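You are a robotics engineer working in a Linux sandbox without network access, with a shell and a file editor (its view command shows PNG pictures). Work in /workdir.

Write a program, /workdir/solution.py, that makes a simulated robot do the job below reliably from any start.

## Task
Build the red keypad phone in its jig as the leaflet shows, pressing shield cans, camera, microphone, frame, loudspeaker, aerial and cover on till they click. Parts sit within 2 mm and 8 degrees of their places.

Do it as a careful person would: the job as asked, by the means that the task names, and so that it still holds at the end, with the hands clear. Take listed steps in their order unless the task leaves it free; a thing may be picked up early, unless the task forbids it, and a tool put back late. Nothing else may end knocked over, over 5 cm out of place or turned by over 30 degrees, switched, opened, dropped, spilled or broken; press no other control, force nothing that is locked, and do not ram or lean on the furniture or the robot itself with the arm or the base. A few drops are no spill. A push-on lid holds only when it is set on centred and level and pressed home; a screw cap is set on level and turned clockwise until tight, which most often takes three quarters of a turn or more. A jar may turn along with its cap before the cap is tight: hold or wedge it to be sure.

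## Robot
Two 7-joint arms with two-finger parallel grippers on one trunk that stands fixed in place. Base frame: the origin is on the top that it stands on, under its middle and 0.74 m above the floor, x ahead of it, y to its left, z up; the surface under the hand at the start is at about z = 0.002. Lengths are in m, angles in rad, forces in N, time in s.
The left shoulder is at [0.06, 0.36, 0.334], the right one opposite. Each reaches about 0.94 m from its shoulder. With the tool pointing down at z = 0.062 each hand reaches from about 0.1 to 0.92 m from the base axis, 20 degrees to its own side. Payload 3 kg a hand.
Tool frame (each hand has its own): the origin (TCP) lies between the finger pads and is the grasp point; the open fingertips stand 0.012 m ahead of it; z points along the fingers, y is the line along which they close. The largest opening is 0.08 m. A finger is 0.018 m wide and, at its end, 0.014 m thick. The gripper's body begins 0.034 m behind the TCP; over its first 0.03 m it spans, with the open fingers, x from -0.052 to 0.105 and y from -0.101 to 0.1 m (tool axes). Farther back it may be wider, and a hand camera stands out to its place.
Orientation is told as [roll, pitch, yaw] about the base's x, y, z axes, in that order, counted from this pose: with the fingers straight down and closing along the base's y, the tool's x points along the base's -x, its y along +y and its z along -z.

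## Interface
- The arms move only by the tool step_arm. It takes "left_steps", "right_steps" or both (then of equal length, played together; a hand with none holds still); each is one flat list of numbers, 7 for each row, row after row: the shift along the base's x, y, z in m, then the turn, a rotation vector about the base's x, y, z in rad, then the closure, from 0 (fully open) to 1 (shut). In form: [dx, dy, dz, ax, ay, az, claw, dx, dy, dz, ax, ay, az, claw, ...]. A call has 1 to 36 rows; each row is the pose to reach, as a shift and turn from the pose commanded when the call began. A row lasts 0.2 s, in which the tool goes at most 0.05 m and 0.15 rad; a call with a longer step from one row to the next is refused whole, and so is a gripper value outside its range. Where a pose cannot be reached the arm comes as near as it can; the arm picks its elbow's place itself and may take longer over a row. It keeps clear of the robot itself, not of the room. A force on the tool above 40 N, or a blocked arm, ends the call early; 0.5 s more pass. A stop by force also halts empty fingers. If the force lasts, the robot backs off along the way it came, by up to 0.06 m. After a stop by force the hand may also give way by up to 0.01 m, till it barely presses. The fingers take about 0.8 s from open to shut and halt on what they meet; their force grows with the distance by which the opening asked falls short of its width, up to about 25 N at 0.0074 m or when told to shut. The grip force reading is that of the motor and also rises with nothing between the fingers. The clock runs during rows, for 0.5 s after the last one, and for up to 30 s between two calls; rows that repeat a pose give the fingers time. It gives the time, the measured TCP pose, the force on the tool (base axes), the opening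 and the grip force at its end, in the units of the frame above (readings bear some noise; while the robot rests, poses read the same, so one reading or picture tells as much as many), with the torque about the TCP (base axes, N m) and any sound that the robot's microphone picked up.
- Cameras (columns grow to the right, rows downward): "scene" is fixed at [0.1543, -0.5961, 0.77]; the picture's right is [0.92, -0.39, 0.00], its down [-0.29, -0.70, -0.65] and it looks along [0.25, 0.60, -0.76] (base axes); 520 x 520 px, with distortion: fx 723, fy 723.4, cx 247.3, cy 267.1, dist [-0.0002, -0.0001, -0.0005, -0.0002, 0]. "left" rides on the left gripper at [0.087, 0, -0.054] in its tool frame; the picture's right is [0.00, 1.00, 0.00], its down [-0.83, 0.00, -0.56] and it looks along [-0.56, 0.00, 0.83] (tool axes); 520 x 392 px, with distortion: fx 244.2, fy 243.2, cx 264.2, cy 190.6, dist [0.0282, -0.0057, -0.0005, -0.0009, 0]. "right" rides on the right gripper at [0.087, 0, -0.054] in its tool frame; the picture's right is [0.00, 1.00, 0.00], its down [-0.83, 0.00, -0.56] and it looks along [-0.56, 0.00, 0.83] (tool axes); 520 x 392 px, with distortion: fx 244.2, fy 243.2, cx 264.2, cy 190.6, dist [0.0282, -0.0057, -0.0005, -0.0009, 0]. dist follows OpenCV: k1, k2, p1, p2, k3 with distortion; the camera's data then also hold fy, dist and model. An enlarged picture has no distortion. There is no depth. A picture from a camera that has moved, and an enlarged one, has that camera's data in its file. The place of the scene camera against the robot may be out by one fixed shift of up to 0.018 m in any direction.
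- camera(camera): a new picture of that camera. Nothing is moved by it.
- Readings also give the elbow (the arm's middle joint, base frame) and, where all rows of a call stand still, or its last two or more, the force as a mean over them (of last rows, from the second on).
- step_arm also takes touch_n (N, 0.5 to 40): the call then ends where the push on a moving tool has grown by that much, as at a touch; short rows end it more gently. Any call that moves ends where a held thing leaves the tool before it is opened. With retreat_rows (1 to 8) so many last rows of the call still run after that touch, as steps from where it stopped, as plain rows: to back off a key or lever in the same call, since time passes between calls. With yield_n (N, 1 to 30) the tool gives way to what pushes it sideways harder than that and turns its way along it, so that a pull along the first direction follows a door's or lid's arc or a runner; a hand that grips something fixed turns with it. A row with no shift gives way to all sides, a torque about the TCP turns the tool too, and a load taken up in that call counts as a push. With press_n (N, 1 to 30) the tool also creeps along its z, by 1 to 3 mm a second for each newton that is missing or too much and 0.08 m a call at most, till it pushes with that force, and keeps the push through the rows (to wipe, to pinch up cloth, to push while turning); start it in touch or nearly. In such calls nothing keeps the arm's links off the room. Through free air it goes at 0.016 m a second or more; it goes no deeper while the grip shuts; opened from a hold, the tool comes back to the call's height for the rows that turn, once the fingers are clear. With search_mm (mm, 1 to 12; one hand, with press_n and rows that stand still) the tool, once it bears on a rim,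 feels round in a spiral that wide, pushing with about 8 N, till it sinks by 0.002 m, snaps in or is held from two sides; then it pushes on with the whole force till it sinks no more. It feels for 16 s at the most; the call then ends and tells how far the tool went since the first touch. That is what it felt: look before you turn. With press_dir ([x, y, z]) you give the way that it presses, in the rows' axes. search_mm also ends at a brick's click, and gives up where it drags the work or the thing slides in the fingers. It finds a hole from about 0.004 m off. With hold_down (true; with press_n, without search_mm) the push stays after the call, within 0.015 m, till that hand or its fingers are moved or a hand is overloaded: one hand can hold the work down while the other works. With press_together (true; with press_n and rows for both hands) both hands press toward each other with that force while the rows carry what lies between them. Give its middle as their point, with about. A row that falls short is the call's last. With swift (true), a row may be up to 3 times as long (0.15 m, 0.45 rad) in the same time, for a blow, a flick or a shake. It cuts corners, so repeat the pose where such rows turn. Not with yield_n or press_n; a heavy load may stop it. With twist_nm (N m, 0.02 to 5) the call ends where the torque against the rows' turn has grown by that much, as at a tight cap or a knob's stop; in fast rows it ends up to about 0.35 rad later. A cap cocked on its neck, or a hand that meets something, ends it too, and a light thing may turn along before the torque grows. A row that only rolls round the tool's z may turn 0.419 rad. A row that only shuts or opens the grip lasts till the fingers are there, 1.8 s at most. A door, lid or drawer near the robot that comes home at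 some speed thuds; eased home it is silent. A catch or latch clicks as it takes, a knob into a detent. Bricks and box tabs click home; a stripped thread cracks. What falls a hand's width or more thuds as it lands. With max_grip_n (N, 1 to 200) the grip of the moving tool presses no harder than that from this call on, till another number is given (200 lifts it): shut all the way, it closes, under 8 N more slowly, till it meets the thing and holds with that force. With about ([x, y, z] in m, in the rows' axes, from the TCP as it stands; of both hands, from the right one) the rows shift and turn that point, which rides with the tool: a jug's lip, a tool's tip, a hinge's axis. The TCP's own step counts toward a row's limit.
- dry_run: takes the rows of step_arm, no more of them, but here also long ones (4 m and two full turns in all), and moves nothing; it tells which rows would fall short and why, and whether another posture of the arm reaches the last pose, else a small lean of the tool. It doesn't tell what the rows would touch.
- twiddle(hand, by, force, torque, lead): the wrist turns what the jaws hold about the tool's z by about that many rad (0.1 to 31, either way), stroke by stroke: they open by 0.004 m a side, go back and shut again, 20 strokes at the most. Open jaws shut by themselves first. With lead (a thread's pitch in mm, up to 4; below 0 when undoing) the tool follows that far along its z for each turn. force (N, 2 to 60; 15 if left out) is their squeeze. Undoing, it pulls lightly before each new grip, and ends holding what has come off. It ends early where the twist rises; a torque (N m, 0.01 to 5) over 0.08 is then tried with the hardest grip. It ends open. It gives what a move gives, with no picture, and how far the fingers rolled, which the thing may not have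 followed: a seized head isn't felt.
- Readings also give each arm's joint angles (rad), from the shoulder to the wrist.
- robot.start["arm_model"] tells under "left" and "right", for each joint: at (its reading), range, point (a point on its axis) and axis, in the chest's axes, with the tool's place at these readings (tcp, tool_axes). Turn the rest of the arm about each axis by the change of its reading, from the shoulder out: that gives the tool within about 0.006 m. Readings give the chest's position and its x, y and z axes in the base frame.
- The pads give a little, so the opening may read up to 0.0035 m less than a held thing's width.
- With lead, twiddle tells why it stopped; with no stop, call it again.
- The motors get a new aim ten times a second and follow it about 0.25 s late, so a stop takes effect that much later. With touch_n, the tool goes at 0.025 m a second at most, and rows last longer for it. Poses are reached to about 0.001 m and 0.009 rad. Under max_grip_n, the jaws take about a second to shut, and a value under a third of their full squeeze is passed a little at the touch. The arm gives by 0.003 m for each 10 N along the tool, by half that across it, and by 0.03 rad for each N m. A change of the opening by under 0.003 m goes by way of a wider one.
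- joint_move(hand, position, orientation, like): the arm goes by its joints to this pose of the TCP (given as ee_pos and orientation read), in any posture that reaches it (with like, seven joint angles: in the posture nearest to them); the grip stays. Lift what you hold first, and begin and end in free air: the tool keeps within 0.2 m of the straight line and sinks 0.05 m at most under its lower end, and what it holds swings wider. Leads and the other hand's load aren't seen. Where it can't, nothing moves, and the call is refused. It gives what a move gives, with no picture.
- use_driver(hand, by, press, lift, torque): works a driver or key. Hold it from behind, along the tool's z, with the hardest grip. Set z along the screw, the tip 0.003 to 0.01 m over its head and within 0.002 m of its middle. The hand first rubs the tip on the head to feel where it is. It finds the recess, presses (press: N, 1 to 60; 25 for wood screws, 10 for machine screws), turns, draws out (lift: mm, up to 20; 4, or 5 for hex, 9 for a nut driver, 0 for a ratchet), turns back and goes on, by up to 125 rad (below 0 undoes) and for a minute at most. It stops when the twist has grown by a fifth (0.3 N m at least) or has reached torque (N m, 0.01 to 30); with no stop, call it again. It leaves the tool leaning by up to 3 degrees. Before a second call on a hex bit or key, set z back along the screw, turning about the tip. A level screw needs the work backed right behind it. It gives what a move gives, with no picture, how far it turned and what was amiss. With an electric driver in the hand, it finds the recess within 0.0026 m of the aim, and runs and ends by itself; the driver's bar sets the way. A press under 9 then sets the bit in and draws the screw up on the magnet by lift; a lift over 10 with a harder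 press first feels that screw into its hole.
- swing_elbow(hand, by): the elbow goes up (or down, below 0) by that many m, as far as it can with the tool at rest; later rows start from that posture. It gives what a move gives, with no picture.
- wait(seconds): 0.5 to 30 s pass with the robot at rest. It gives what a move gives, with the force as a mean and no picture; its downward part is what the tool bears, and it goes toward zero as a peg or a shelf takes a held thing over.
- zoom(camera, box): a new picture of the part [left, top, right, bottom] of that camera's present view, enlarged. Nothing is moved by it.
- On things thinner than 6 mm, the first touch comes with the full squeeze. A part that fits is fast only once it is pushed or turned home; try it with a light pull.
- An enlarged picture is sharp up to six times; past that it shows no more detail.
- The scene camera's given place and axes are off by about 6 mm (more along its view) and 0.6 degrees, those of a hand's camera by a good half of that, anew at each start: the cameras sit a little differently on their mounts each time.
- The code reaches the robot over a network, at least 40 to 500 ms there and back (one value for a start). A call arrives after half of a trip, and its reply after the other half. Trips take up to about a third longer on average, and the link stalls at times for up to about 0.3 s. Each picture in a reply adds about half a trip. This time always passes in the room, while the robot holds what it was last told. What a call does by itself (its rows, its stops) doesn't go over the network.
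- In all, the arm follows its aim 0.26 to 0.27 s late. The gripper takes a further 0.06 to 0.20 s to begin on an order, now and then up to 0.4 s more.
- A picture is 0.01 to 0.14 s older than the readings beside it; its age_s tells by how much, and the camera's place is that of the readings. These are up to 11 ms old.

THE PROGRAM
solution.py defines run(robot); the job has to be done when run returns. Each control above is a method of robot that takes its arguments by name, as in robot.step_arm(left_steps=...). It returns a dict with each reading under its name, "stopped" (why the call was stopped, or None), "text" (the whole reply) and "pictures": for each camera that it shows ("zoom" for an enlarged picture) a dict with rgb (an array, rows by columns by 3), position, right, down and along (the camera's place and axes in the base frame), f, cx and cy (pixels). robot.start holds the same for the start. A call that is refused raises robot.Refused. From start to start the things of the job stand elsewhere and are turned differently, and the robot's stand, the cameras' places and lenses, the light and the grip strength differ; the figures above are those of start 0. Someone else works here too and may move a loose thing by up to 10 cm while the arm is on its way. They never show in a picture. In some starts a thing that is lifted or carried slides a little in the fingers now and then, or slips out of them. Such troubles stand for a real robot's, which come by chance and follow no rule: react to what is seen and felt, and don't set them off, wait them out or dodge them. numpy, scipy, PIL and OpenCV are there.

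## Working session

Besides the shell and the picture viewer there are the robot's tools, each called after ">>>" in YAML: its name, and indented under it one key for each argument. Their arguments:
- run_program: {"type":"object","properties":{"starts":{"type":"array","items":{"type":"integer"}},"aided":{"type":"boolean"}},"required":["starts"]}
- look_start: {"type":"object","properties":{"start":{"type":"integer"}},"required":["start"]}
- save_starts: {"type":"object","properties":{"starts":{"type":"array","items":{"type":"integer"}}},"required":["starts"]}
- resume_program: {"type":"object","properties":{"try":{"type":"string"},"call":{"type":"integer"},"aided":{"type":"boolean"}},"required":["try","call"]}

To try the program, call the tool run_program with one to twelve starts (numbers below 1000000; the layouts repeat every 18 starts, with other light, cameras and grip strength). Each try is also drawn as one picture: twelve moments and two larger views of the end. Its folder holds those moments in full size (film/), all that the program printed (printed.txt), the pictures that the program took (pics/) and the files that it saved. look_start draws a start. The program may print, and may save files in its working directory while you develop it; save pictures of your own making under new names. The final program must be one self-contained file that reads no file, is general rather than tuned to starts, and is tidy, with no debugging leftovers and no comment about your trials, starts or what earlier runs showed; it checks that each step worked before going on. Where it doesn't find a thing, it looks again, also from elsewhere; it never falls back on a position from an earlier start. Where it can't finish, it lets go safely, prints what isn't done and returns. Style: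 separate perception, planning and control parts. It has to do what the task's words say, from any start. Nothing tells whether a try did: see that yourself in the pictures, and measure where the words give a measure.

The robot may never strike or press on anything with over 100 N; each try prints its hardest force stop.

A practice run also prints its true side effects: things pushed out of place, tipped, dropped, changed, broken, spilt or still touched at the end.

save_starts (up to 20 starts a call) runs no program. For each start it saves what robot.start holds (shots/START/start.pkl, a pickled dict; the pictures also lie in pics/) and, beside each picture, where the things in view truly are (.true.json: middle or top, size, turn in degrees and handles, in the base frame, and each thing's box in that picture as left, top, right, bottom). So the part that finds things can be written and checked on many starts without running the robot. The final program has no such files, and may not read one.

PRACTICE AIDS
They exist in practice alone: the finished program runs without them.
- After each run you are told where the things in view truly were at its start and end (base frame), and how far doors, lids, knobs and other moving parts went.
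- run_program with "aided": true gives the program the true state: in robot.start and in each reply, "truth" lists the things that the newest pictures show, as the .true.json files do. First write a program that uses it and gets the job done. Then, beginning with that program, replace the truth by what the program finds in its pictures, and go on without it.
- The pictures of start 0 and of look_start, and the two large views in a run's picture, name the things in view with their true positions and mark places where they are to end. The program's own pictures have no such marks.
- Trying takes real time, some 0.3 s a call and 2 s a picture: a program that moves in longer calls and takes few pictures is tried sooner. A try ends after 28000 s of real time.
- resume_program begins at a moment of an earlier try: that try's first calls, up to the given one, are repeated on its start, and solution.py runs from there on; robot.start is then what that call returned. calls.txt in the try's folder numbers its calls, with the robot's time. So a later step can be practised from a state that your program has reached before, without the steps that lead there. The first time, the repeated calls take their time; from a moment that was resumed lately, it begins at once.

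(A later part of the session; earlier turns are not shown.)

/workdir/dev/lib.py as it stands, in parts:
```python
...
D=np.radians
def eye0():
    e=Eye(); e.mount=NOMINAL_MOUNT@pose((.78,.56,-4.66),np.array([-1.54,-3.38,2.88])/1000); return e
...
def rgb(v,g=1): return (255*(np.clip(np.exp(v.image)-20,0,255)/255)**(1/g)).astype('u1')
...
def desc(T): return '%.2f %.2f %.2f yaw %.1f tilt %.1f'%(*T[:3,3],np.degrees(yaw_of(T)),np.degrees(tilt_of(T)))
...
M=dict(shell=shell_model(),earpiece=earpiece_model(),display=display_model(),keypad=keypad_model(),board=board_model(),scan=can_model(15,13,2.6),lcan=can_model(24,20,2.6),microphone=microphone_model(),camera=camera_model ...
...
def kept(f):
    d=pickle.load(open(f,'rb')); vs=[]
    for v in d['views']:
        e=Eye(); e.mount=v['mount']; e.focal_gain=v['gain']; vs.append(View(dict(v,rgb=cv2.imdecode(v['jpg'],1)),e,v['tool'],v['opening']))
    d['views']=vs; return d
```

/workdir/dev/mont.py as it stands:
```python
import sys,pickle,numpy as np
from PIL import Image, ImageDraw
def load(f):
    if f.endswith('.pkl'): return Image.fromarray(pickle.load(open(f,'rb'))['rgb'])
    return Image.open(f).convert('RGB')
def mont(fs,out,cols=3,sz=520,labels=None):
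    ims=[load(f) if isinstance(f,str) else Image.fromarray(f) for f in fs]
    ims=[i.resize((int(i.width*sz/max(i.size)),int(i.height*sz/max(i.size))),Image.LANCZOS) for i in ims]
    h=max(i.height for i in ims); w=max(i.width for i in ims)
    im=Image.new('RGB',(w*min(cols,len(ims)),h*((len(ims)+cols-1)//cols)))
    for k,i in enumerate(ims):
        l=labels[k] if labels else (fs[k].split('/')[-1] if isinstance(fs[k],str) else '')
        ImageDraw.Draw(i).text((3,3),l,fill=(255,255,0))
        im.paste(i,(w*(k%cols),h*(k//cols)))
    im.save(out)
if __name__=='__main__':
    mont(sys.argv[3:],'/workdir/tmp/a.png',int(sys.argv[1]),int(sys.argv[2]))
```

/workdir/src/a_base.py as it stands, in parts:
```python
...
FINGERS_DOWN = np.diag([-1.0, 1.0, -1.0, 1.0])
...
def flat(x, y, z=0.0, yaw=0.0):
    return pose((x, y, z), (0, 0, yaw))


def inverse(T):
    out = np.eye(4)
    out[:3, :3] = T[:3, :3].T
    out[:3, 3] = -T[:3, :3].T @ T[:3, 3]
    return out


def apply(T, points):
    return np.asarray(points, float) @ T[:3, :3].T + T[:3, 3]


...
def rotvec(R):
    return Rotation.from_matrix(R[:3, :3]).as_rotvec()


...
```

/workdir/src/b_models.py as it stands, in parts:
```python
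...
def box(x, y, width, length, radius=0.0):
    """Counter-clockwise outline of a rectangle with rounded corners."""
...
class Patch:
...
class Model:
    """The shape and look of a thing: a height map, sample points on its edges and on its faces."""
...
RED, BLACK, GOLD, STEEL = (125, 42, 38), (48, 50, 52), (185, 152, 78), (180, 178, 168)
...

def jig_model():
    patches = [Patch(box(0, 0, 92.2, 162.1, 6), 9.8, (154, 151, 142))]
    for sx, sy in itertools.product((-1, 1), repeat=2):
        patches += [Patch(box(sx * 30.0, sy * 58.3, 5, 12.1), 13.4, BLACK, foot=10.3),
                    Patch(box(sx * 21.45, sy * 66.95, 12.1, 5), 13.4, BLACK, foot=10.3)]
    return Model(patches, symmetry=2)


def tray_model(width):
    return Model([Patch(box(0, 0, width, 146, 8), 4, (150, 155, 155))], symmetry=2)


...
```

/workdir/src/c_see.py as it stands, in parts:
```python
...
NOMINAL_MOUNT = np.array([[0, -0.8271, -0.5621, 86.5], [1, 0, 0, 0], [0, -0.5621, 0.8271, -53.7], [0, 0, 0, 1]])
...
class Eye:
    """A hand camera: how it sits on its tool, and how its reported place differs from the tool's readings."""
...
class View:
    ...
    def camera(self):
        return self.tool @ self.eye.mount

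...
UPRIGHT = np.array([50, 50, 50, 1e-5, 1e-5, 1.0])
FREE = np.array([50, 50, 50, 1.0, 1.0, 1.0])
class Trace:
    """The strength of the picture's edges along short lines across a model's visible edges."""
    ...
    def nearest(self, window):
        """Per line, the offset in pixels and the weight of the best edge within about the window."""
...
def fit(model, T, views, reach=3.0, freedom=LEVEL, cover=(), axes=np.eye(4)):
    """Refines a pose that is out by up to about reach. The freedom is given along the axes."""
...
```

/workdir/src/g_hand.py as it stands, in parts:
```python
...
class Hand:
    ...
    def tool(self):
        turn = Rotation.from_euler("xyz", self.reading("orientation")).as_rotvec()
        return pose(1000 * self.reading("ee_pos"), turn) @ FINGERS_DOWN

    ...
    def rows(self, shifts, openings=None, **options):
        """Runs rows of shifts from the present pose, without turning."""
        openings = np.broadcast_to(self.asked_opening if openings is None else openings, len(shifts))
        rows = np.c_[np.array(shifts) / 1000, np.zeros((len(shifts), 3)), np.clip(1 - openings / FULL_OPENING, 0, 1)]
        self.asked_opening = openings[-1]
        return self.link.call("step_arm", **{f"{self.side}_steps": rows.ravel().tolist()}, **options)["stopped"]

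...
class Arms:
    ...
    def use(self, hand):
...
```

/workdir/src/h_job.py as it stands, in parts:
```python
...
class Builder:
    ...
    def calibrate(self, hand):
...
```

View /workdir/tmp/a.png

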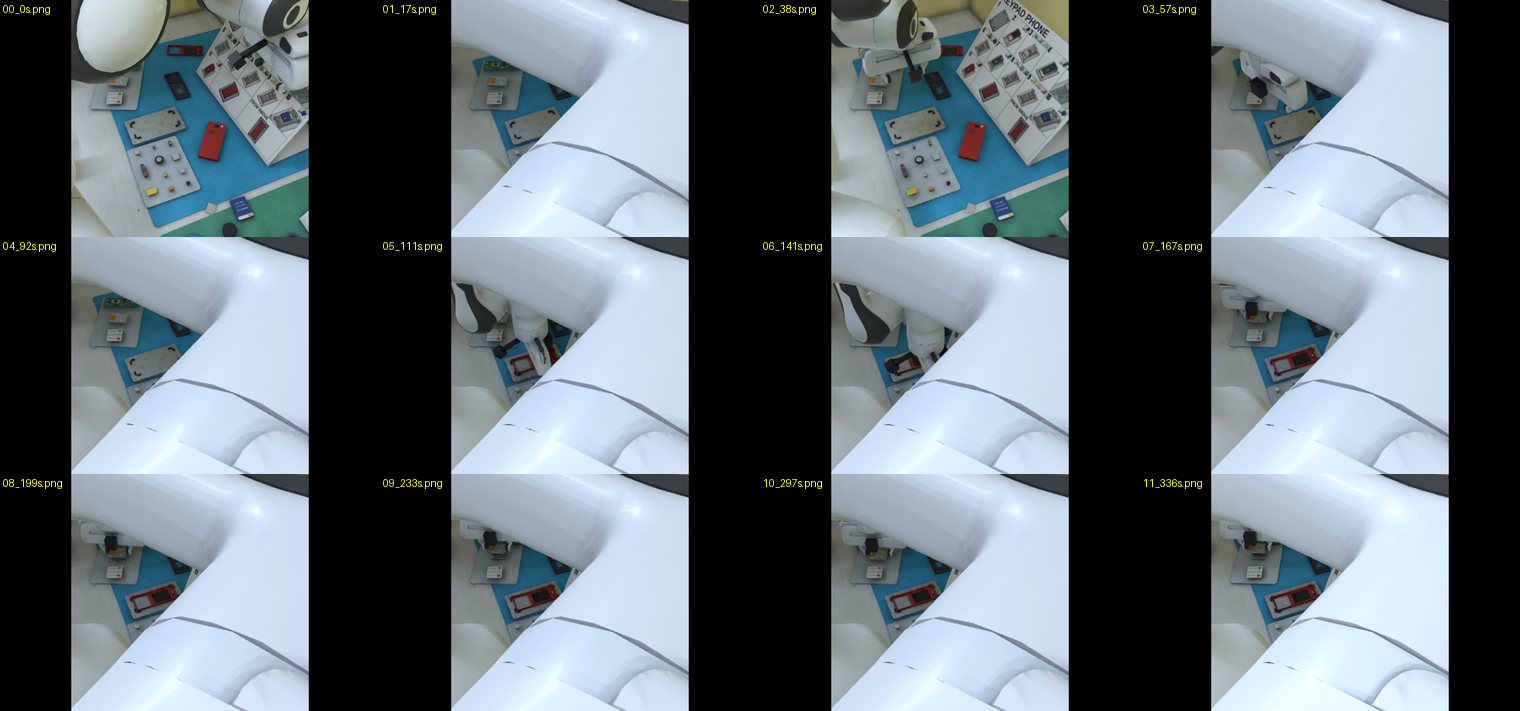

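```bash
cd /workdir && python dev/mont.py 3 520 runs/028_start0/film/0[2-7]*.png; sed -n '1,150p' runs/028_start0/calls.txt | awk '{printf "%s:%s:%s ", $1,$2,substr($4,1,1)}'; ls runs/028_start0/pics | head -400 | tr '\n' ' ' | cut -c1-1500
```

```text
1:1.6:s 2:3.2:s 3:5.4:j 4:7.5:j 5:9.1:j 6:9.1:z 7:9.2:z 8:9.3:z 9:9.3:z 10:9.4:z 11:12.3:j 12:12.3:z 13:12.4:z 14:12.5:z 15:12.6:z 16:12.7:z 17:14.6:j 18:14.6:z 19:14.7:z 20:14.8:z 21:14.9:z 22:15.0:z 23:17.0:j 24:17.1:z 25:17.1:z 26:17.2:z 27:17.3:z 28:17.4:z 29:18.7:j 30:20.5:j 31:22.4:j 32:22.4:z 33:22.5:z 34:22.6:z 35:22.7:z 36:22.8:z 37:24.6:j 38:24.7:z 39:24.8:z 40:24.8:z 41:24.9:z 42:25.0:z 43:27.6:j 44:29.7:j 45:29.8:z 46:31.6:j 47:31.6:z 48:33.3:j 49:33.4:z 50:35.2:j 51:35.2:z 52:36.8:j 53:36.9:z 54:38.4:j 55:38.5:z 56:40.1:j 57:40.2:z 58:41.7:j 59:41.8:z 60:43.5:j 61:43.5:z 62:46.2:j 63:47.8:j 64:50.4:j 65:52.8:j 66:55.2:j 67:55.2:z 68:57.0:j 69:57.0:z 70:58.5:j 71:58.6:z 72:60.3:j 73:60.3:z 74:61.9:j 75:62.0:z 76:63.5:j 77:63.5:z 78:65.2:j 79:65.2:z 80:66.8:j 81:66.8:z 82:69.2:j 83:69.2:z 84:92.3:j 85:92.3:z 86:93.6:j 87:93.7:z 88:94.7:j 89:95.9:s 90:96.8:j 91:97.7:j 92:97.7:z 93:97.8:z 94:100.3:s 95:101.1:j 96:102.0:j 97:102.1:z 98:105.2:j 99:106.1:j 100:106.2:z 101:107.1:j 102:107.9:j 103:108.7:j 104:109.5:j 105:110.3:j 106:111.1:j 107:111.9:j 108:111.9:z 109:112.8:j 110:113.5:j 111:113.6:z 112:114.4:j 113:115.2:j 114:115.3:z 115:116.5:s 116:117.3:j 117:118.2:j 118:119.4:s 119:119.4:z 120:121.1:j 121:121.2:z 122:125.8:j 123:125.9:z 124:128.3:j 125:128.5:z 126:133.7:j 127:135.1:s 128:136.0:j 129:136.8:j 130:136.8:z 131:136.9:z 132:139.4:s 133:140.2:j 134:141.1:j 135:141.1:z 136:142.4:j 137:143.2:j 138:143.3:z 139:144.2:j 140:144.2:z 141:145.2:s 142:146.1:j 143:146.9:j 144:148.3:s 145:148.3:z 146:148.4:z 147:149.7:j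 148:149.7:z 149:149.8:z 150:155.7:j 000_left.json 000_left.png 000_right.json 000_right.png 000_scene.json 000_scene.png 007_zoom.json 007_zoom.png 008_zoom.json 008_zoom.png 009_zoom.json 009_zoom.png 010_zoom.json 010_zoom.png 011_zoom.json 011_zoom.png 014_zoom.json 014_zoom.png 015_zoom.json 015_zoom.png 016_zoom.json 016_zoom.png 017_zoom.json 017_zoom.png 018_zoom.json 018_zoom.png 020_zoom.json 020_zoom.png 021_zoom.json 021_zoom.png 022_zoom.json 022_zoom.png 023_zoom.json 023_zoom.png 024_zoom.json 024_zoom.png 026_zoom.json 026_zoom.png 027_zoom.json 027_zoom.png 028_zoom.json 028_zoom.png 029_zoom.json 029_zoom.png 031_zoom.json 031_zoom.png 036_zoom.json 036_zoom.png 037_zoom.json 037_zoom.png 038_zoom.json 038_zoom.png 039_zoom.json 039_zoom.png 040_zoom.json 040_zoom.png 042_zoom.json 042_zoom.png 043_zoom.json 043_zoom.png 044_zoom.json 044_zoom.png 045_zoom.json 045_zoom.png 046_zoom.json 046_zoom.png 050_zoom.json 050_zoom.png 052_zoom.json 052_zoom.png 055_zoom.json 055_zoom.png 057_zoom.json 057_zoom.png 059_zoom.json 059_zoom.png 062_zoom.json 062_zoom.png 064_zoom.json 064_zoom.png 066_zoom.json 066_zoom.png 069_zoom.json 069_zoom.png 076_zoom.json 076_zoom.png 079_zoom.json 079_zoom.png 081_zoom.json 081_zoom.png 083_zoom.json 083_zoom.png 085_zoom.json 085_zoom.png 088_zoom.json 088_zoom.png 090_zoom.json 090_zoom.png 092_zoom.json 092_zoom.png 095_zoom.json 095_zoom.png 098_zoom.json 098_zoom.png 100_zoom.json 100_zoom.png 106_zoom.json 106_zoom.png 107_zoom.json 107_zoom.png 111_zoom.js
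```

View /workdir/tmp/a.png

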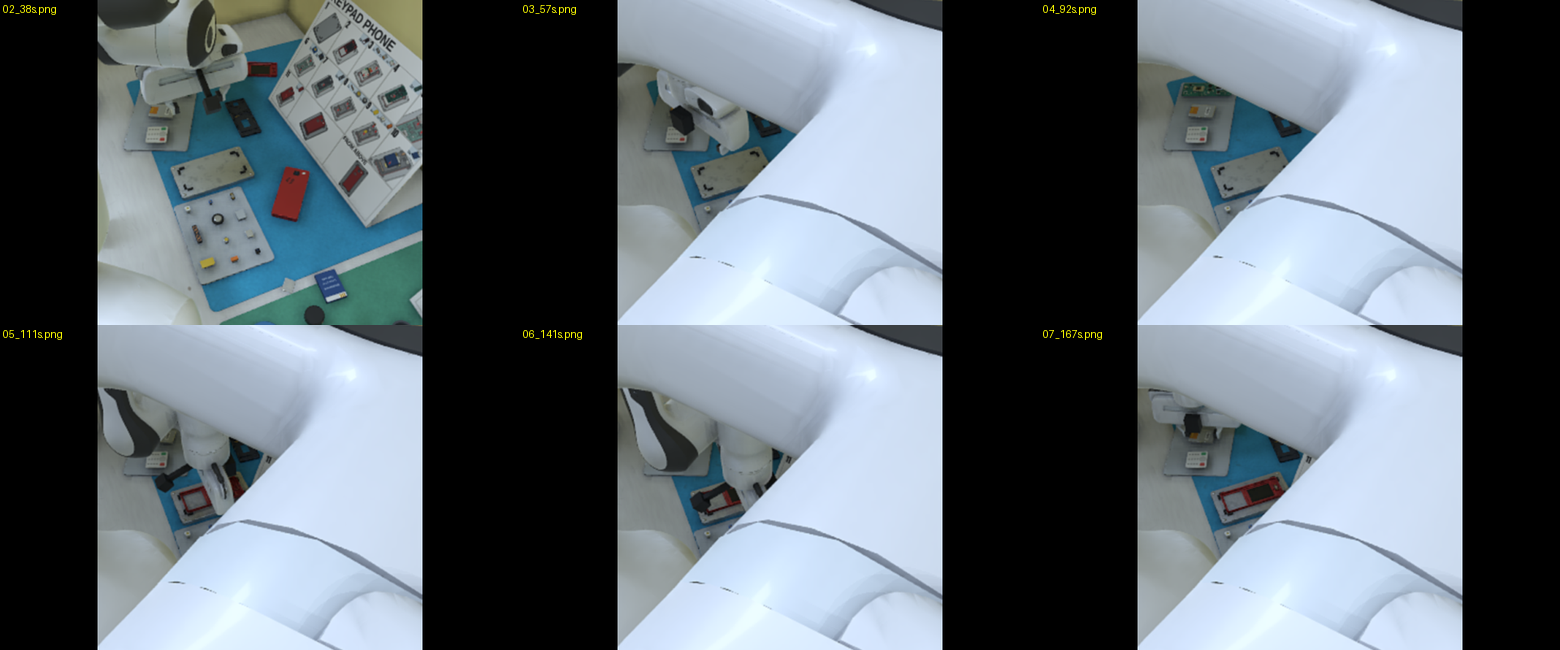

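```bash
cd /workdir; cat > tmp/t.py <<'EOF'
exec(open('/workdir/dev/lib.py').read())
R='runs/028_start0/'
c=kept(R+'002_calibration_left.pkl'); jig=jig_model()
new=c['views'][0].eye
for name,eye in (('new',new),('old',eye0())):
    print(name)
    for v in c['views']: v.eye=eye
    T=flat(315.07,19.81,2,D(-90))
    r=fit(jig,T,c['views'],1.5,FREE); print(' jig',desc(r.pose),r.support)
    for v in c['views']:
        r=fit(jig,T,[v],2,UPRIGHT); print('   ',desc(v.tool@FINGERS_DOWN),'|',desc(r.pose),'%.2f'%r.support)
    for f,m in (('003_found_front_shell','shell'),('007_found_earpiece','earpiece'),('011_found_display','display'),('023_found_display','display')):
        d=kept(R+f+'.pkl')
        for v in d['views']: v.eye=eye
        r=fit(M[m],d['result'],d['views'],1.5,FREE); print(' ',m,desc(r.pose),'%.2f'%r.support,[desc(fit(M[m],d['result'],[v],1.5,UPRIGHT).pose) for v in d['views']])
EOF
python tmp/t.py
```

```text
new
 jig 315.15 19.98 1.97 yaw -90.1 tilt 0.1 0.825418598960321
    305.32 21.68 73.07 yaw 169.2 tilt 0.0 | 314.57 19.91 1.89 yaw -90.1 tilt 0.0 0.80
    265.25 -1.45 163.71 yaw -156.2 tilt 0.0 | 314.28 19.84 0.60 yaw -90.1 tilt 0.0 0.89
    309.77 11.68 72.99 yaw -122.0 tilt 0.0 | 314.93 19.79 2.00 yaw -90.1 tilt 0.0 0.82
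    317.18 -33.47 163.49 yaw -87.4 tilt 0.0 | 315.30 20.20 1.91 yaw -90.1 tilt 0.0 0.90
    321.65 12.39 72.58 yaw -53.0 tilt 0.0 | 315.35 19.92 2.05 yaw -90.2 tilt 0.0 0.84
    366.20 2.07 163.08 yaw -18.6 tilt 0.0 | 315.20 19.87 1.48 yaw -90.2 tilt 0.0 0.93
    323.85 22.63 72.97 yaw 15.6 tilt 0.0 | 315.19 19.99 1.95 yaw -90.1 tilt 0.0 0.84
    350.13 61.89 163.38 yaw 50.2 tilt 0.0 | 315.24 20.08 1.42 yaw -90.0 tilt 0.0 0.90
    316.32 29.79 73.09 yaw 84.6 tilt 0.0 | 315.41 20.08 1.86 yaw -90.2 tilt 0.0 0.80
  shell 536.24 316.11 2.40 yaw -115.3 tilt 0.6 0.78 ['536.36 316.17 2.31 yaw -115.3 tilt 0.5', '536.00 316.14 2.64 yaw -115.4 tilt 0.5']
  earpiece 330.22 -62.04 14.33 yaw -91.4 tilt 2.2 0.91 ['330.20 -62.09 14.23 yaw -91.4 tilt 2.2', '329.61 -61.95 13.61 yaw -91.4 tilt 2.2']
  display 266.93 240.30 14.53 yaw -118.3 tilt 0.3 0.85 ['266.97 240.17 13.90 yaw -118.4 tilt 0.3', '266.34 239.81 13.72 yaw -118.4 tilt 0.3']
  display 267.26 240.63 14.26 yaw -118.5 tilt 0.1 0.90 ['267.29 240.57 13.84 yaw -118.5 tilt 0.1', '266.92 240.22 13.77 yaw -118.6 tilt 0.1']
old
 jig 315.03 19.94 1.45 yaw -90.0 tilt 0.1 0.7924951701697399
    305.32 21.68 73.07 yaw 169.2 tilt 0.0 | 314.84 19.96 1.32 yaw -90.1 tilt 0.0 0.81
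    265.25 -1.45 163.71 yaw -156.2 tilt 0.0 | 313.84 20.13 -0.18 yaw -90.0 tilt 0.0 0.89
    309.77 11.68 72.99 yaw -122.0 tilt 0.0 | 314.77 19.80 1.41 yaw -90.0 tilt 0.0 0.81
    317.18 -33.47 163.49 yaw -87.4 tilt 0.0 | 314.85 19.96 1.14 yaw -90.0 tilt 0.0 0.90
    321.65 12.39 72.58 yaw -53.0 tilt 0.0 | 315.31 19.88 1.40 yaw -90.0 tilt 0.0 0.84
    366.20 2.07 163.08 yaw -18.6 tilt 0.0 | 315.30 19.43 0.71 yaw -90.1 tilt 0.0 0.93
    323.85 22.63 72.97 yaw 15.6 tilt 0.0 | 315.27 19.98 1.28 yaw -90.0 tilt 0.0 0.82
    350.13 61.89 163.38 yaw 50.2 tilt 0.0 | 315.79 19.97 0.68 yaw -89.9 tilt 0.0 0.91
    316.32 29.79 73.09 yaw 84.6 tilt 0.0 | 315.62 20.11 1.19 yaw -90.0 tilt 0.0 0.79
  shell 536.37 315.93 1.57 yaw -115.3 tilt 0.5 0.78 ['536.35 315.75 1.73 yaw -115.2 tilt 0.5', '535.99 316.16 2.07 yaw -115.3 tilt 0.5']
  earpiece 330.14 -61.80 13.61 yaw -92.6 tilt 3.3 0.76 ['330.01 -61.74 13.46 yaw -91.2 tilt 2.2', '329.57 -61.98 12.94 yaw -91.2 tilt 2.2']
  display 266.69 240.20 13.58 yaw -118.2 tilt 0.0 0.89 ['266.70 240.17 13.14 yaw -118.2 tilt 0.3', '266.36 239.80 13.08 yaw -118.2 tilt 0.3']
  display 267.09 240.57 13.47 yaw -118.4 tilt 0.2 0.90 ['267.03 240.57 13.07 yaw -118.4 tilt 0.1', '266.93 240.20 13.14 yaw -118.4 tilt 0.1']
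```

```bash
cd /workdir && cat > tmp/t.py <<'EOF'
exec(open('/workdir/dev/lib.py').read())
R='runs/028_start0/'
c=kept(R+'002_calibration_left.pkl'); jig=jig_model(); e=eye0()
for v in c['views']: v.eye=e
T=flat(315.07,19.81,2,D(-90))
ims=[cv2.resize(rgb(v),None,fx=1.45,fy=1.45) for v in c['views'][:4]]
Image.fromarray(np.vstack([np.hstack(ims[:2]),np.hstack(ims[2:])])).save('tmp/a.png')
s=pickle.load(open('surveys/0.pkl','rb'))
for n,t in s['truth'].items(): print(n,t['centre'][2],t['size'],t['foot_top_z'])
EOF
python tmp/t.py
```

```text
front shell 0.006 [0.054, 0.128, 0.008] [0.002, 0.01]
keypad 0.015 [0.05, 0.047, 0.005] [0.013, 0.018]
display 0.015 [0.043, 0.059, 0.003] [0.013, 0.016]
earpiece 0.015 [0.015, 0.007, 0.003] [0.013, 0.016]
circuit board 0.015 [0.05, 0.124, 0.004] [0.013, 0.017]
vibration motor 0.015 [0.01, 0.01, 0.003] [0.013, 0.016]
earphone jack 0.016 [0.007, 0.013, 0.005] [0.013, 0.018]
torch module 0.016 [0.01, 0.009, 0.006] [0.013, 0.019]
sim card 0.013 [0.015, 0.025, 0.001] [0.013, 0.014]
phone battery 0.006 [0.04, 0.055, 0.007] [0.002, 0.009]
large shield can 0.003 [0.024, 0.02, 0.003] [0.0, 0.006]
small shield can 0.012 [0.015, 0.013, 0.003] [0.011, 0.014]
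phone camera 0.016 [0.008, 0.008, 0.006] [0.013, 0.019]
microphone 0.014 [0.007, 0.007, 0.002] [0.013, 0.016]
inner frame 0.005 [0.05, 0.124, 0.007] [0.002, 0.009]
round loudspeaker 0.016 [0.024, 0.024, 0.006] [0.013, 0.019]
```

View /workdir/tmp/a.png

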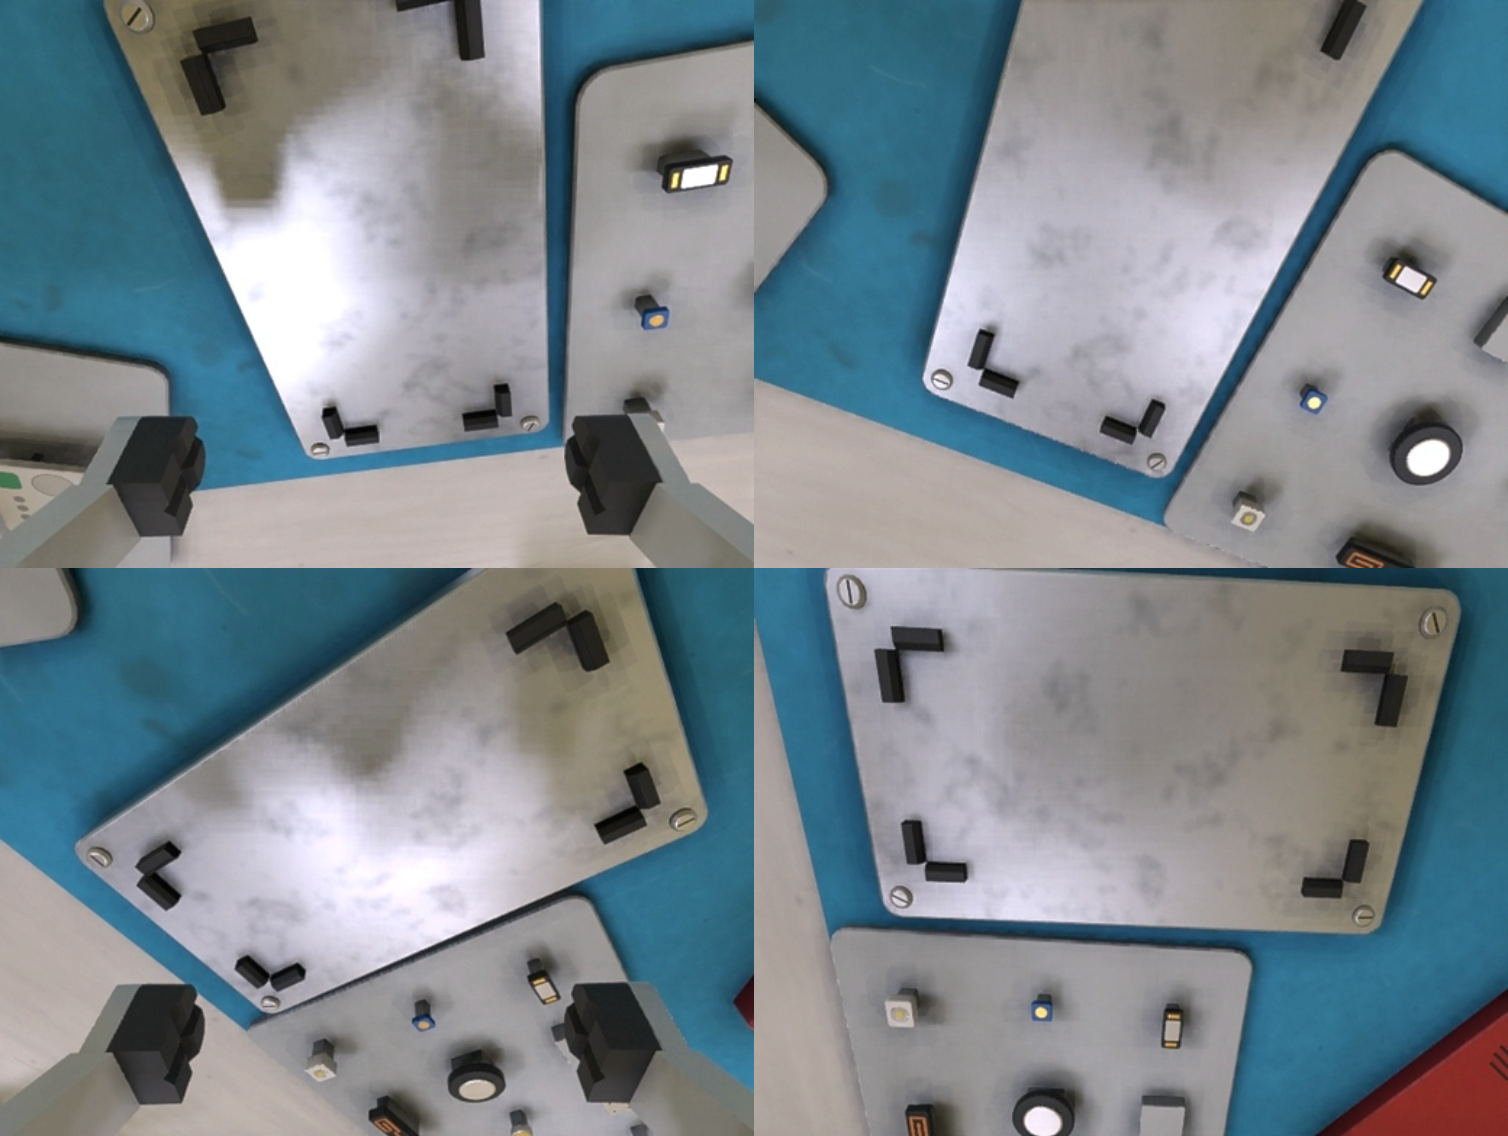

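```bash
cd /workdir && cat > tmp/t.py <<'EOF'
exec(open('/workdir/dev/lib.py').read())
R='runs/028_start0/'
c=kept(R+'002_calibration_left.pkl'); jig=jig_model(); e=eye0()
for v in c['views']: v.eye=e
T=flat(315.07,19.81,2,D(-90))
def jm(p):
    patches = [Patch(box(0, 0, p[0], p[1], 6), p[2], (154, 151, 142))]
    for sx, sy in itertools.product((-1, 1), repeat=2):
        patches += [Patch(box(sx * p[3], sy * p[4], p[5], p[6]), p[9], BLACK, foot=p[10]),
                    Patch(box(sx * p[7], sy * p[8], p[6], p[5]), p[9], BLACK, foot=p[10])]
    return Model(patches, symmetry=2)
p=np.array([92.2,162.1,9.8,30,58.3,5,12.1,21.45,66.95,13.4,10.3])
# residual by class: outward normal vs view direction
for it in range(1):
    m=jm(p); rows=[]
    for v in c['views']:
        t=Trace(m,T,v,1.0); o,w=t.nearest(.5)
        P=apply(T,m.points[t.index]); N=m.normals[t.index]@T[:3,:3].T
        ray=P-v.camera[:3,3]; slope=np.sum(ray*N,1)/-ray[:,2]
        mm=o/np.sum(t.jacobian[:,:3]*N,1)
        Ln=m.normals[t.index]; Lp=m.points[t.index]
        inward=np.sum(Ln[:,:2]*np.sign(Lp[:,:2]),1)<0
        long=np.array([np.ptp(m.patches[k].outline,axis=0).argmin() for k in m.owners[t.index]])==np.abs(Ln[:,:2]).argmax(1)
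        rows.append(np.c_[m.owners[t.index]>0,Lp[:,2],slope,mm,w,inward,long,np.abs(Ln[:,0])>.7,np.full(len(o),v.tool[2,3]>100)])
    r=np.vstack(rows); r=r[r[:,4]>.6]
    import matplotlib; matplotlib.use('agg'); import matplotlib.pyplot as plt
    fig,ax=plt.subplots(2,3,figsize=(16,9)); ax=ax.ravel()
    sel=[(r[:,0]==0)&(r[:,7]==1),(r[:,0]==0)&(r[:,7]==0),(r[:,0]==1)&(r[:,5]==1)&(r[:,6]==1),(r[:,0]==1)&(r[:,5]==0)&(r[:,6]==1),(r[:,0]==1)&(r[:,6]==0)&(r[:,5]==1),(r[:,0]==1)&(r[:,6]==0)&(r[:,5]==0)]
    for a,s,n in zip(ax,sel,['plate long side','plate short side','bracket inner','bracket outer','end in','end out']):
        a.scatter(r[s,2],r[s,3],c=np.where(r[s,1]==p[10],'r',np.where(r[s,8],'g','b')),s=6); a.set_title(n); a.grid(); a.set_ylim(-1.5,1.5)
    plt.tight_layout(); plt.savefig('tmp/a.png',dpi=80)
EOF
python tmp/t.py
```

```text
Traceback (most recent call last):
  File "/workdir/tmp/t.py", line 26, in <module>
    import matplotlib; matplotlib.use('agg'); import matplotlib.pyplot as plt
    ^^^^^^^^^^^^^^^^^
ModuleNotFoundError: No module named 'matplotlib'
```

View /workdir/tmp/a.png

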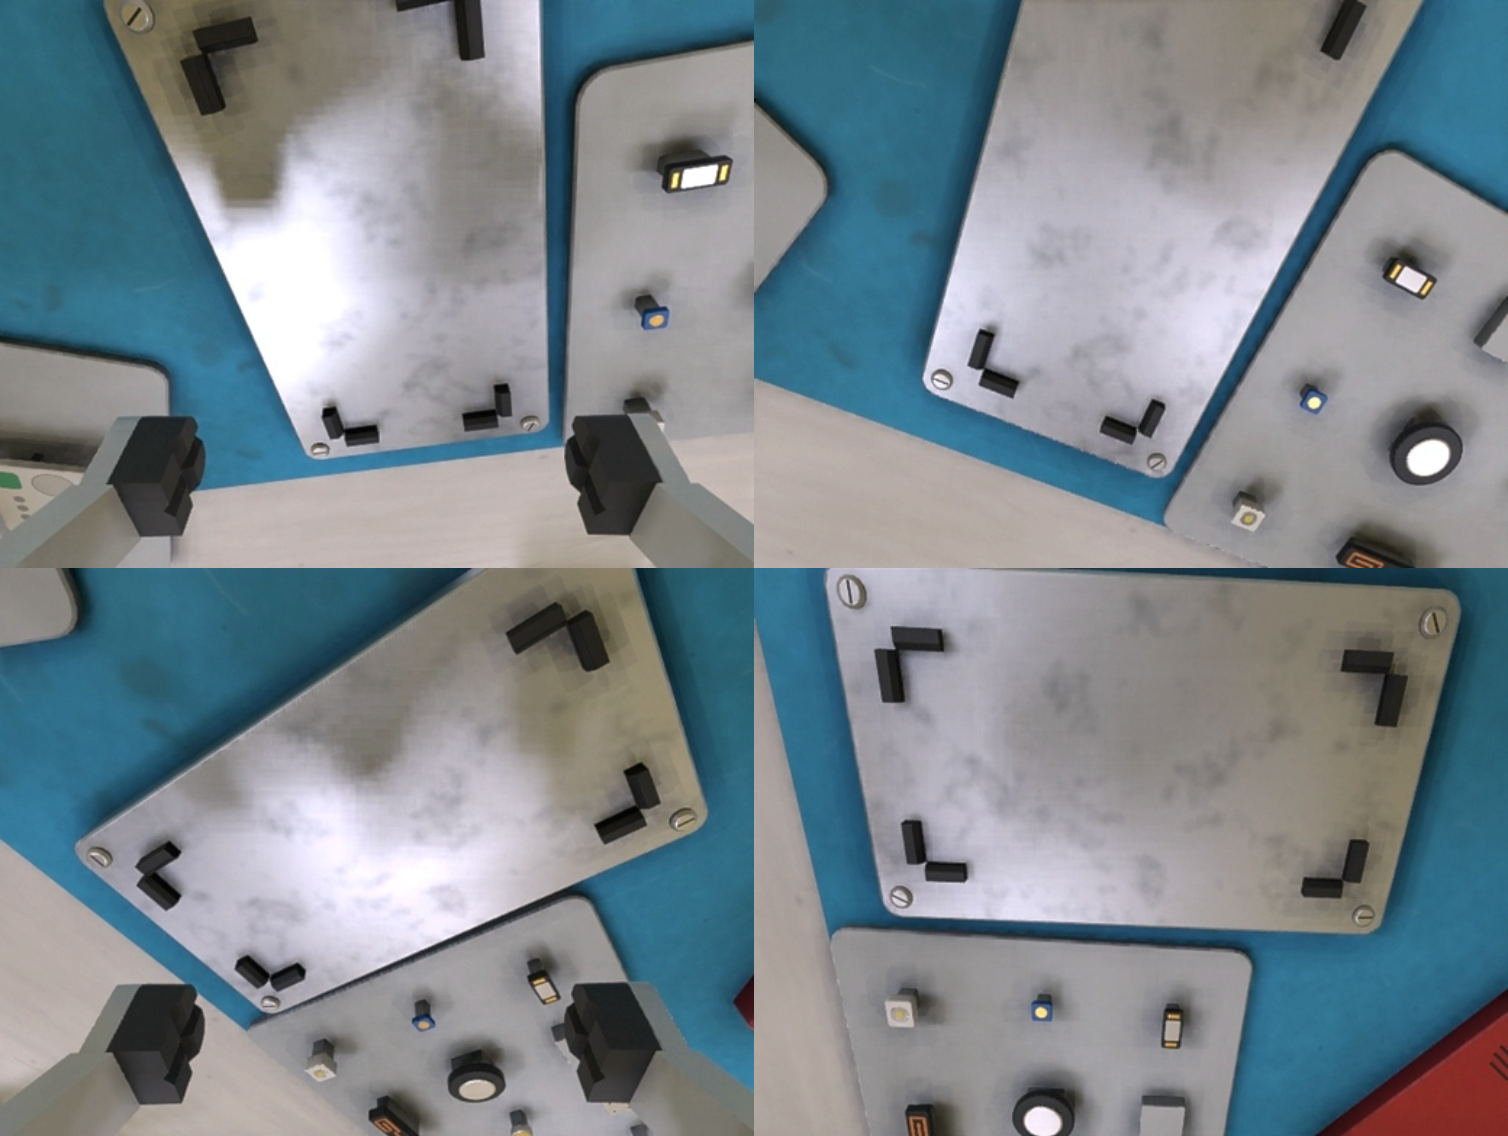

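```bash
cd /workdir && python - <<'EOF'
s=open('tmp/t.py').read()
i=s.index("    import matplotlib")
s=s[:i]+'''    sel=[(r[:,0]==0)&(r[:,7]==1),(r[:,0]==0)&(r[:,7]==0),(r[:,0]==1)&(r[:,5]==1)&(r[:,6]==1),(r[:,0]==1)&(r[:,5]==0)&(r[:,6]==1),(r[:,0]==1)&(r[:,6]==0)&(r[:,5]==1),(r[:,0]==1)&(r[:,6]==0)&(r[:,5]==0)]
    bins=[-2,-.9,-.6,-.3,-.1,.1,.3,.6,.9,2]
    print(bins)
    for s,n in zip(sel,['plate long side','plate short side','bracket inner','bracket outer','end in','end out']):
        for foot in (0,1):
          for far in (0,1):
            k=s&((r[:,1]==p[10])==foot)&(r[:,8]==far)
            if k.any(): print('%-17s'%n,'foot' if foot else 'top ','far ' if far else 'near',' '.join(('%5.2f(%3d)'%(np.median(r[kk,3]),kk.sum()) if (kk:=k&(r[:,2]>a)&(r[:,2]<=b)).sum()>2 else ' '*10) for a,b in zip(bins,bins[1:])))
'''
open('tmp/t.py','w').write(s)
EOF
python tmp/t.py
```

```text
[-2, -0.9, -0.6, -0.3, -0.1, 0.1, 0.3, 0.6, 0.9, 2]
plate long side   top  near                                   0.07(160)            -0.38(103) -0.41(122)            -0.66(187)
plate long side   top  far                                              -0.28( 68) -0.19(157) -0.54(131)                      
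plate short side  top  near                                                        -0.35( 16) -0.44( 22) -0.19( 36) -0.36(135)
plate short side  top  far                                                                    -0.25(179)                      
bracket inner     top  near                        0.80(  5)  0.40(  9)  0.21(  7) -0.04( 12) -0.33( 25)                      
bracket inner     top  far                         0.55( 14)  0.53( 16) -0.04( 22)                                            
bracket inner     foot near -0.13( 35)  0.04( 35)  0.04( 29)  0.23(  9)                                                       
bracket inner     foot far                        -0.25( 53) -0.17( 14)                                                       
bracket outer     top  near                                   0.68(  7) -0.01(  9) -0.27( 35)  0.14( 26)  0.32( 29)  0.88( 45)
bracket outer     top  far                                               0.06( 19) -0.41( 35)  0.06( 56)                      
bracket outer     foot near                       -0.23(  9) -0.05( 17)                                                       
end in            top  near             0.48(  4)  0.60(  4)             0.13( 11) -0.04(  6)  0.06( 12)                      
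end in            top  far                         0.56(  6)  0.30( 14) -0.10( 12)                                            
end in            foot near -0.33(  6) -0.14( 17)  0.16(  6)            -0.07(  3)                                            
end in            foot far                        -0.62(  8)  0.01( 14)                                                       
end out           top  near                       -0.04(  4)  0.21(  3)            -0.21(  8)  0.05( 10)  0.14( 10)  0.60( 16)
end out           top  far                                               0.05(  9) -0.03(  8)  0.11( 20)                      
end out           foot near                       -0.24(  7)                                                                  
```

```bash
cd /workdir && python - <<'EOF'
s=open('src/b_models.py').read()
a=s.index("def jig_model"); b=s.index("def tray_model")
s=s[:a]+'''def jig_model():
    patches = [Patch(box(0, 0, 91.8, 161.8, 6), 9.45, (154, 151, 142))]
    for sx, sy in itertools.product((-1, 1), repeat=2):
        for thickness, top in ((4.6, 12.4), (2.4, 14.5)):
            patches += [Patch(box(sx * (32 - thickness / 2), sy * 58.3, thickness, 12), top, BLACK, foot=10),
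                        Patch(box(sx * 21.4, sy * (69 - thickness / 2), 12, thickness), top, BLACK, foot=10)]
    return Model(patches, symmetry=2)


'''+s[b:]
open('src/b_models.py','w').write(s)
EOF
cat > tmp/t.py <<'EOF'
exec(open('/workdir/dev/lib.py').read())
R='runs/028_start0/'
jig=jig_model(); T=flat(315.07,19.81,2,D(-90))
for f in ('001_calibration_right.pkl','002_calibration_left.pkl'):
    c=kept(R+f); e=Eye()
    for v in c['views']: v.eye=e
    t=time.time(); r=calibrate(jig,T,c['views']); d=inverse(NOMINAL_MOUNT)@e.mount
    print(f,desc(r.pose),r.support,d[:3,3],1000*rotvec(d),e.focal_gain,time.time()-t)
    for v in c['views']:
        r=fit(jig,T,[v],2,UPRIGHT); print('   ',desc(v.tool@FINGERS_DOWN),'|',desc(r.pose),'%.2f'%r.support)
for f,m in (('003_found_front_shell','shell'),('007_found_earpiece','earpiece'),('011_found_display','display'),('023_found_display','display')):
    d=kept(R+f+'.pkl')
    for v in d['views']: v.eye=e
    r=fit(M[m],d['result'],d['views'],1.5,FREE); print(' ',m,desc(r.pose),'%.2f'%r.support,[desc(fit(M[m],d['result'],[v],1.5,UPRIGHT).pose) for v in d['views']])
EOF
python tmp/t.py
```

```text
001_calibration_right.pkl 315.01 20.10 2.00 yaw -90.0 tilt 0.0 0.7977642805921015 [ 2.58 -1.23 -0.6 ] [ 3.9  -3.72 -0.52] 1.0035105404543343 0.8979690074920654
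    317.12 11.59 72.90 yaw -81.5 tilt 0.0 | 315.09 20.07 1.87 yaw -89.9 tilt 0.0 0.77
    352.65 -18.55 163.29 yaw -47.1 tilt 0.0 | 314.88 20.13 2.00 yaw -90.0 tilt 0.0 0.85
    325.24 19.24 72.69 yaw -12.6 tilt 0.0 | 314.98 20.14 1.97 yaw -90.0 tilt 0.0 0.81
    365.74 41.53 163.13 yaw 21.7 tilt 0.0 | 314.91 20.00 2.29 yaw -89.9 tilt 0.0 0.87
    321.19 29.16 73.23 yaw 56.2 tilt 0.0 | 315.08 19.99 1.97 yaw -90.0 tilt 0.0 0.77
    315.31 75.52 163.76 yaw 90.7 tilt 0.0 | 314.95 20.17 1.92 yaw -89.9 tilt 0.0 0.84
    310.19 29.44 73.19 yaw 125.1 tilt 0.0 | 315.05 20.23 2.23 yaw -89.9 tilt 0.0 0.77
    265.58 40.06 163.39 yaw 159.5 tilt 0.0 | 314.97 20.06 2.29 yaw -90.0 tilt 0.0 0.87
    305.90 18.91 72.98 yaw -166.4 tilt 0.0 | 315.04 19.98 1.88 yaw -90.0 tilt 0.0 0.79
002_calibration_left.pkl 315.17 19.99 2.00 yaw -90.2 tilt 0.0 0.7270024463736884 [ 0.72  1.99 -2.54] [ 5.09 -3.41  7.22] 0.9900819616678103 0.9917218685150146
    305.32 21.68 73.07 yaw 169.2 tilt 0.0 | 314.15 20.04 1.51 yaw -90.2 tilt 0.0 0.82
    265.25 -1.45 163.71 yaw -156.2 tilt 0.0 | 314.72 19.88 1.33 yaw -90.3 tilt 0.0 0.87
    309.77 11.68 72.99 yaw -122.0 tilt 0.0 | 314.45 19.23 1.46 yaw -90.3 tilt 0.0 0.80
    317.18 -33.47 163.49 yaw -87.4 tilt 0.0 | 315.27 20.18 2.15 yaw -90.3 tilt 0.0 0.86
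    321.65 12.39 72.58 yaw -53.0 tilt 0.0 | 315.74 19.31 1.47 yaw -90.2 tilt 0.0 0.80
    366.20 2.07 163.08 yaw -18.6 tilt 0.0 | 314.77 19.84 2.23 yaw -90.2 tilt 0.0 0.88
    323.85 22.63 72.97 yaw 15.6 tilt 0.0 | 315.84 20.08 1.52 yaw -90.3 tilt 0.0 0.83
    350.13 61.89 163.38 yaw 50.2 tilt 0.0 | 315.29 20.09 1.67 yaw -90.2 tilt 0.0 0.86
    316.32 29.79 73.09 yaw 84.6 tilt 0.0 | 315.57 20.79 1.37 yaw -90.3 tilt 0.0 0.79
  shell 536.46 315.89 2.02 yaw -115.4 tilt 0.7 0.78 ['536.54 316.08 1.48 yaw -115.5 tilt 0.5', '536.90 315.63 1.36 yaw -115.5 tilt 0.5']
  earpiece 330.15 -62.00 14.14 yaw -91.5 tilt 3.2 0.88 ['330.03 -62.06 13.65 yaw -91.5 tilt 2.2', '328.78 -61.85 12.53 yaw -91.5 tilt 2.2']
  display 266.68 239.80 13.82 yaw -118.5 tilt 0.8 0.83 ['266.71 239.66 13.07 yaw -118.5 tilt 0.3', '265.83 239.07 12.59 yaw -118.5 tilt 0.3']
  display 267.02 240.13 13.56 yaw -118.6 tilt 0.5 0.88 ['267.03 240.05 12.99 yaw -118.6 tilt 0.1', '266.42 239.50 12.65 yaw -118.6 tilt 0.1']
```

```bash
cd /workdir && cat > tmp/t.py <<'EOF'
exec(open('/workdir/dev/lib.py').read())
R='runs/028_start0/'
jig=jig_model(); T=flat(315.07,19.81,2,D(-90))
c=kept(R+'002_calibration_left.pkl')
for name,e in (('old',eye0()),('nominal',Eye())):
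    for v in c['views']: v.eye=e
    for v in c['views']:
        r=fit(jig,T,[v],2 if name=='old' else 8,UPRIGHT); print('   ',desc(v.tool@FINGERS_DOWN),'|',desc(r.pose),'%.2f'%r.support)
EOF
python tmp/t.py
```

```text
    305.32 21.68 73.07 yaw 169.2 tilt 0.0 | 314.97 19.86 2.00 yaw -90.0 tilt 0.0 0.81
    265.25 -1.45 163.71 yaw -156.2 tilt 0.0 | 314.34 20.20 1.15 yaw -90.0 tilt 0.0 0.87
    309.77 11.68 72.99 yaw -122.0 tilt 0.0 | 314.83 20.00 1.99 yaw -90.0 tilt 0.0 0.80
    317.18 -33.47 163.49 yaw -87.4 tilt 0.0 | 314.84 20.12 1.99 yaw -90.0 tilt 0.0 0.87
    321.65 12.39 72.58 yaw -53.0 tilt 0.0 | 315.21 20.06 1.97 yaw -90.0 tilt 0.0 0.80
    366.20 2.07 163.08 yaw -18.6 tilt 0.0 | 314.94 19.48 1.92 yaw -90.1 tilt 0.0 0.88
    323.85 22.63 72.97 yaw 15.6 tilt 0.0 | 315.09 19.87 2.00 yaw -90.0 tilt 0.0 0.83
    350.13 61.89 163.38 yaw 50.2 tilt 0.0 | 315.69 19.88 1.55 yaw -89.9 tilt 0.0 0.86
    316.32 29.79 73.09 yaw 84.6 tilt 0.0 | 315.57 19.90 1.80 yaw -90.0 tilt 0.0 0.78
    305.32 21.68 73.07 yaw 169.2 tilt 0.0 | 318.00 21.51 1.49 yaw -89.8 tilt 0.0 0.55
    265.25 -1.45 163.71 yaw -156.2 tilt 0.0 | 315.14 21.11 1.73 yaw -89.8 tilt 0.0 0.68
    309.77 11.68 72.99 yaw -122.0 tilt 0.0 | 317.37 21.92 1.30 yaw -89.7 tilt 0.0 0.53
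    317.18 -33.47 163.49 yaw -87.4 tilt 0.0 | 315.81 19.47 0.96 yaw -89.7 tilt 0.0 0.55
    321.65 12.39 72.58 yaw -53.0 tilt 0.0 | 311.95 18.94 1.47 yaw -89.8 tilt 0.0 0.49
    366.20 2.07 163.08 yaw -18.6 tilt 0.0 | 314.96 19.31 0.59 yaw -89.8 tilt 0.0 0.69
    323.85 22.63 72.97 yaw 15.6 tilt 0.0 | 311.96 17.87 1.63 yaw -89.7 tilt 0.0 0.53
    350.13 61.89 163.38 yaw 50.2 tilt 0.0 | 315.18 19.86 1.07 yaw -89.6 tilt 0.0 0.59
    316.32 29.79 73.09 yaw 84.6 tilt 0.0 | 318.65 17.54 1.71 yaw -89.7 tilt 0.0 0.46
```

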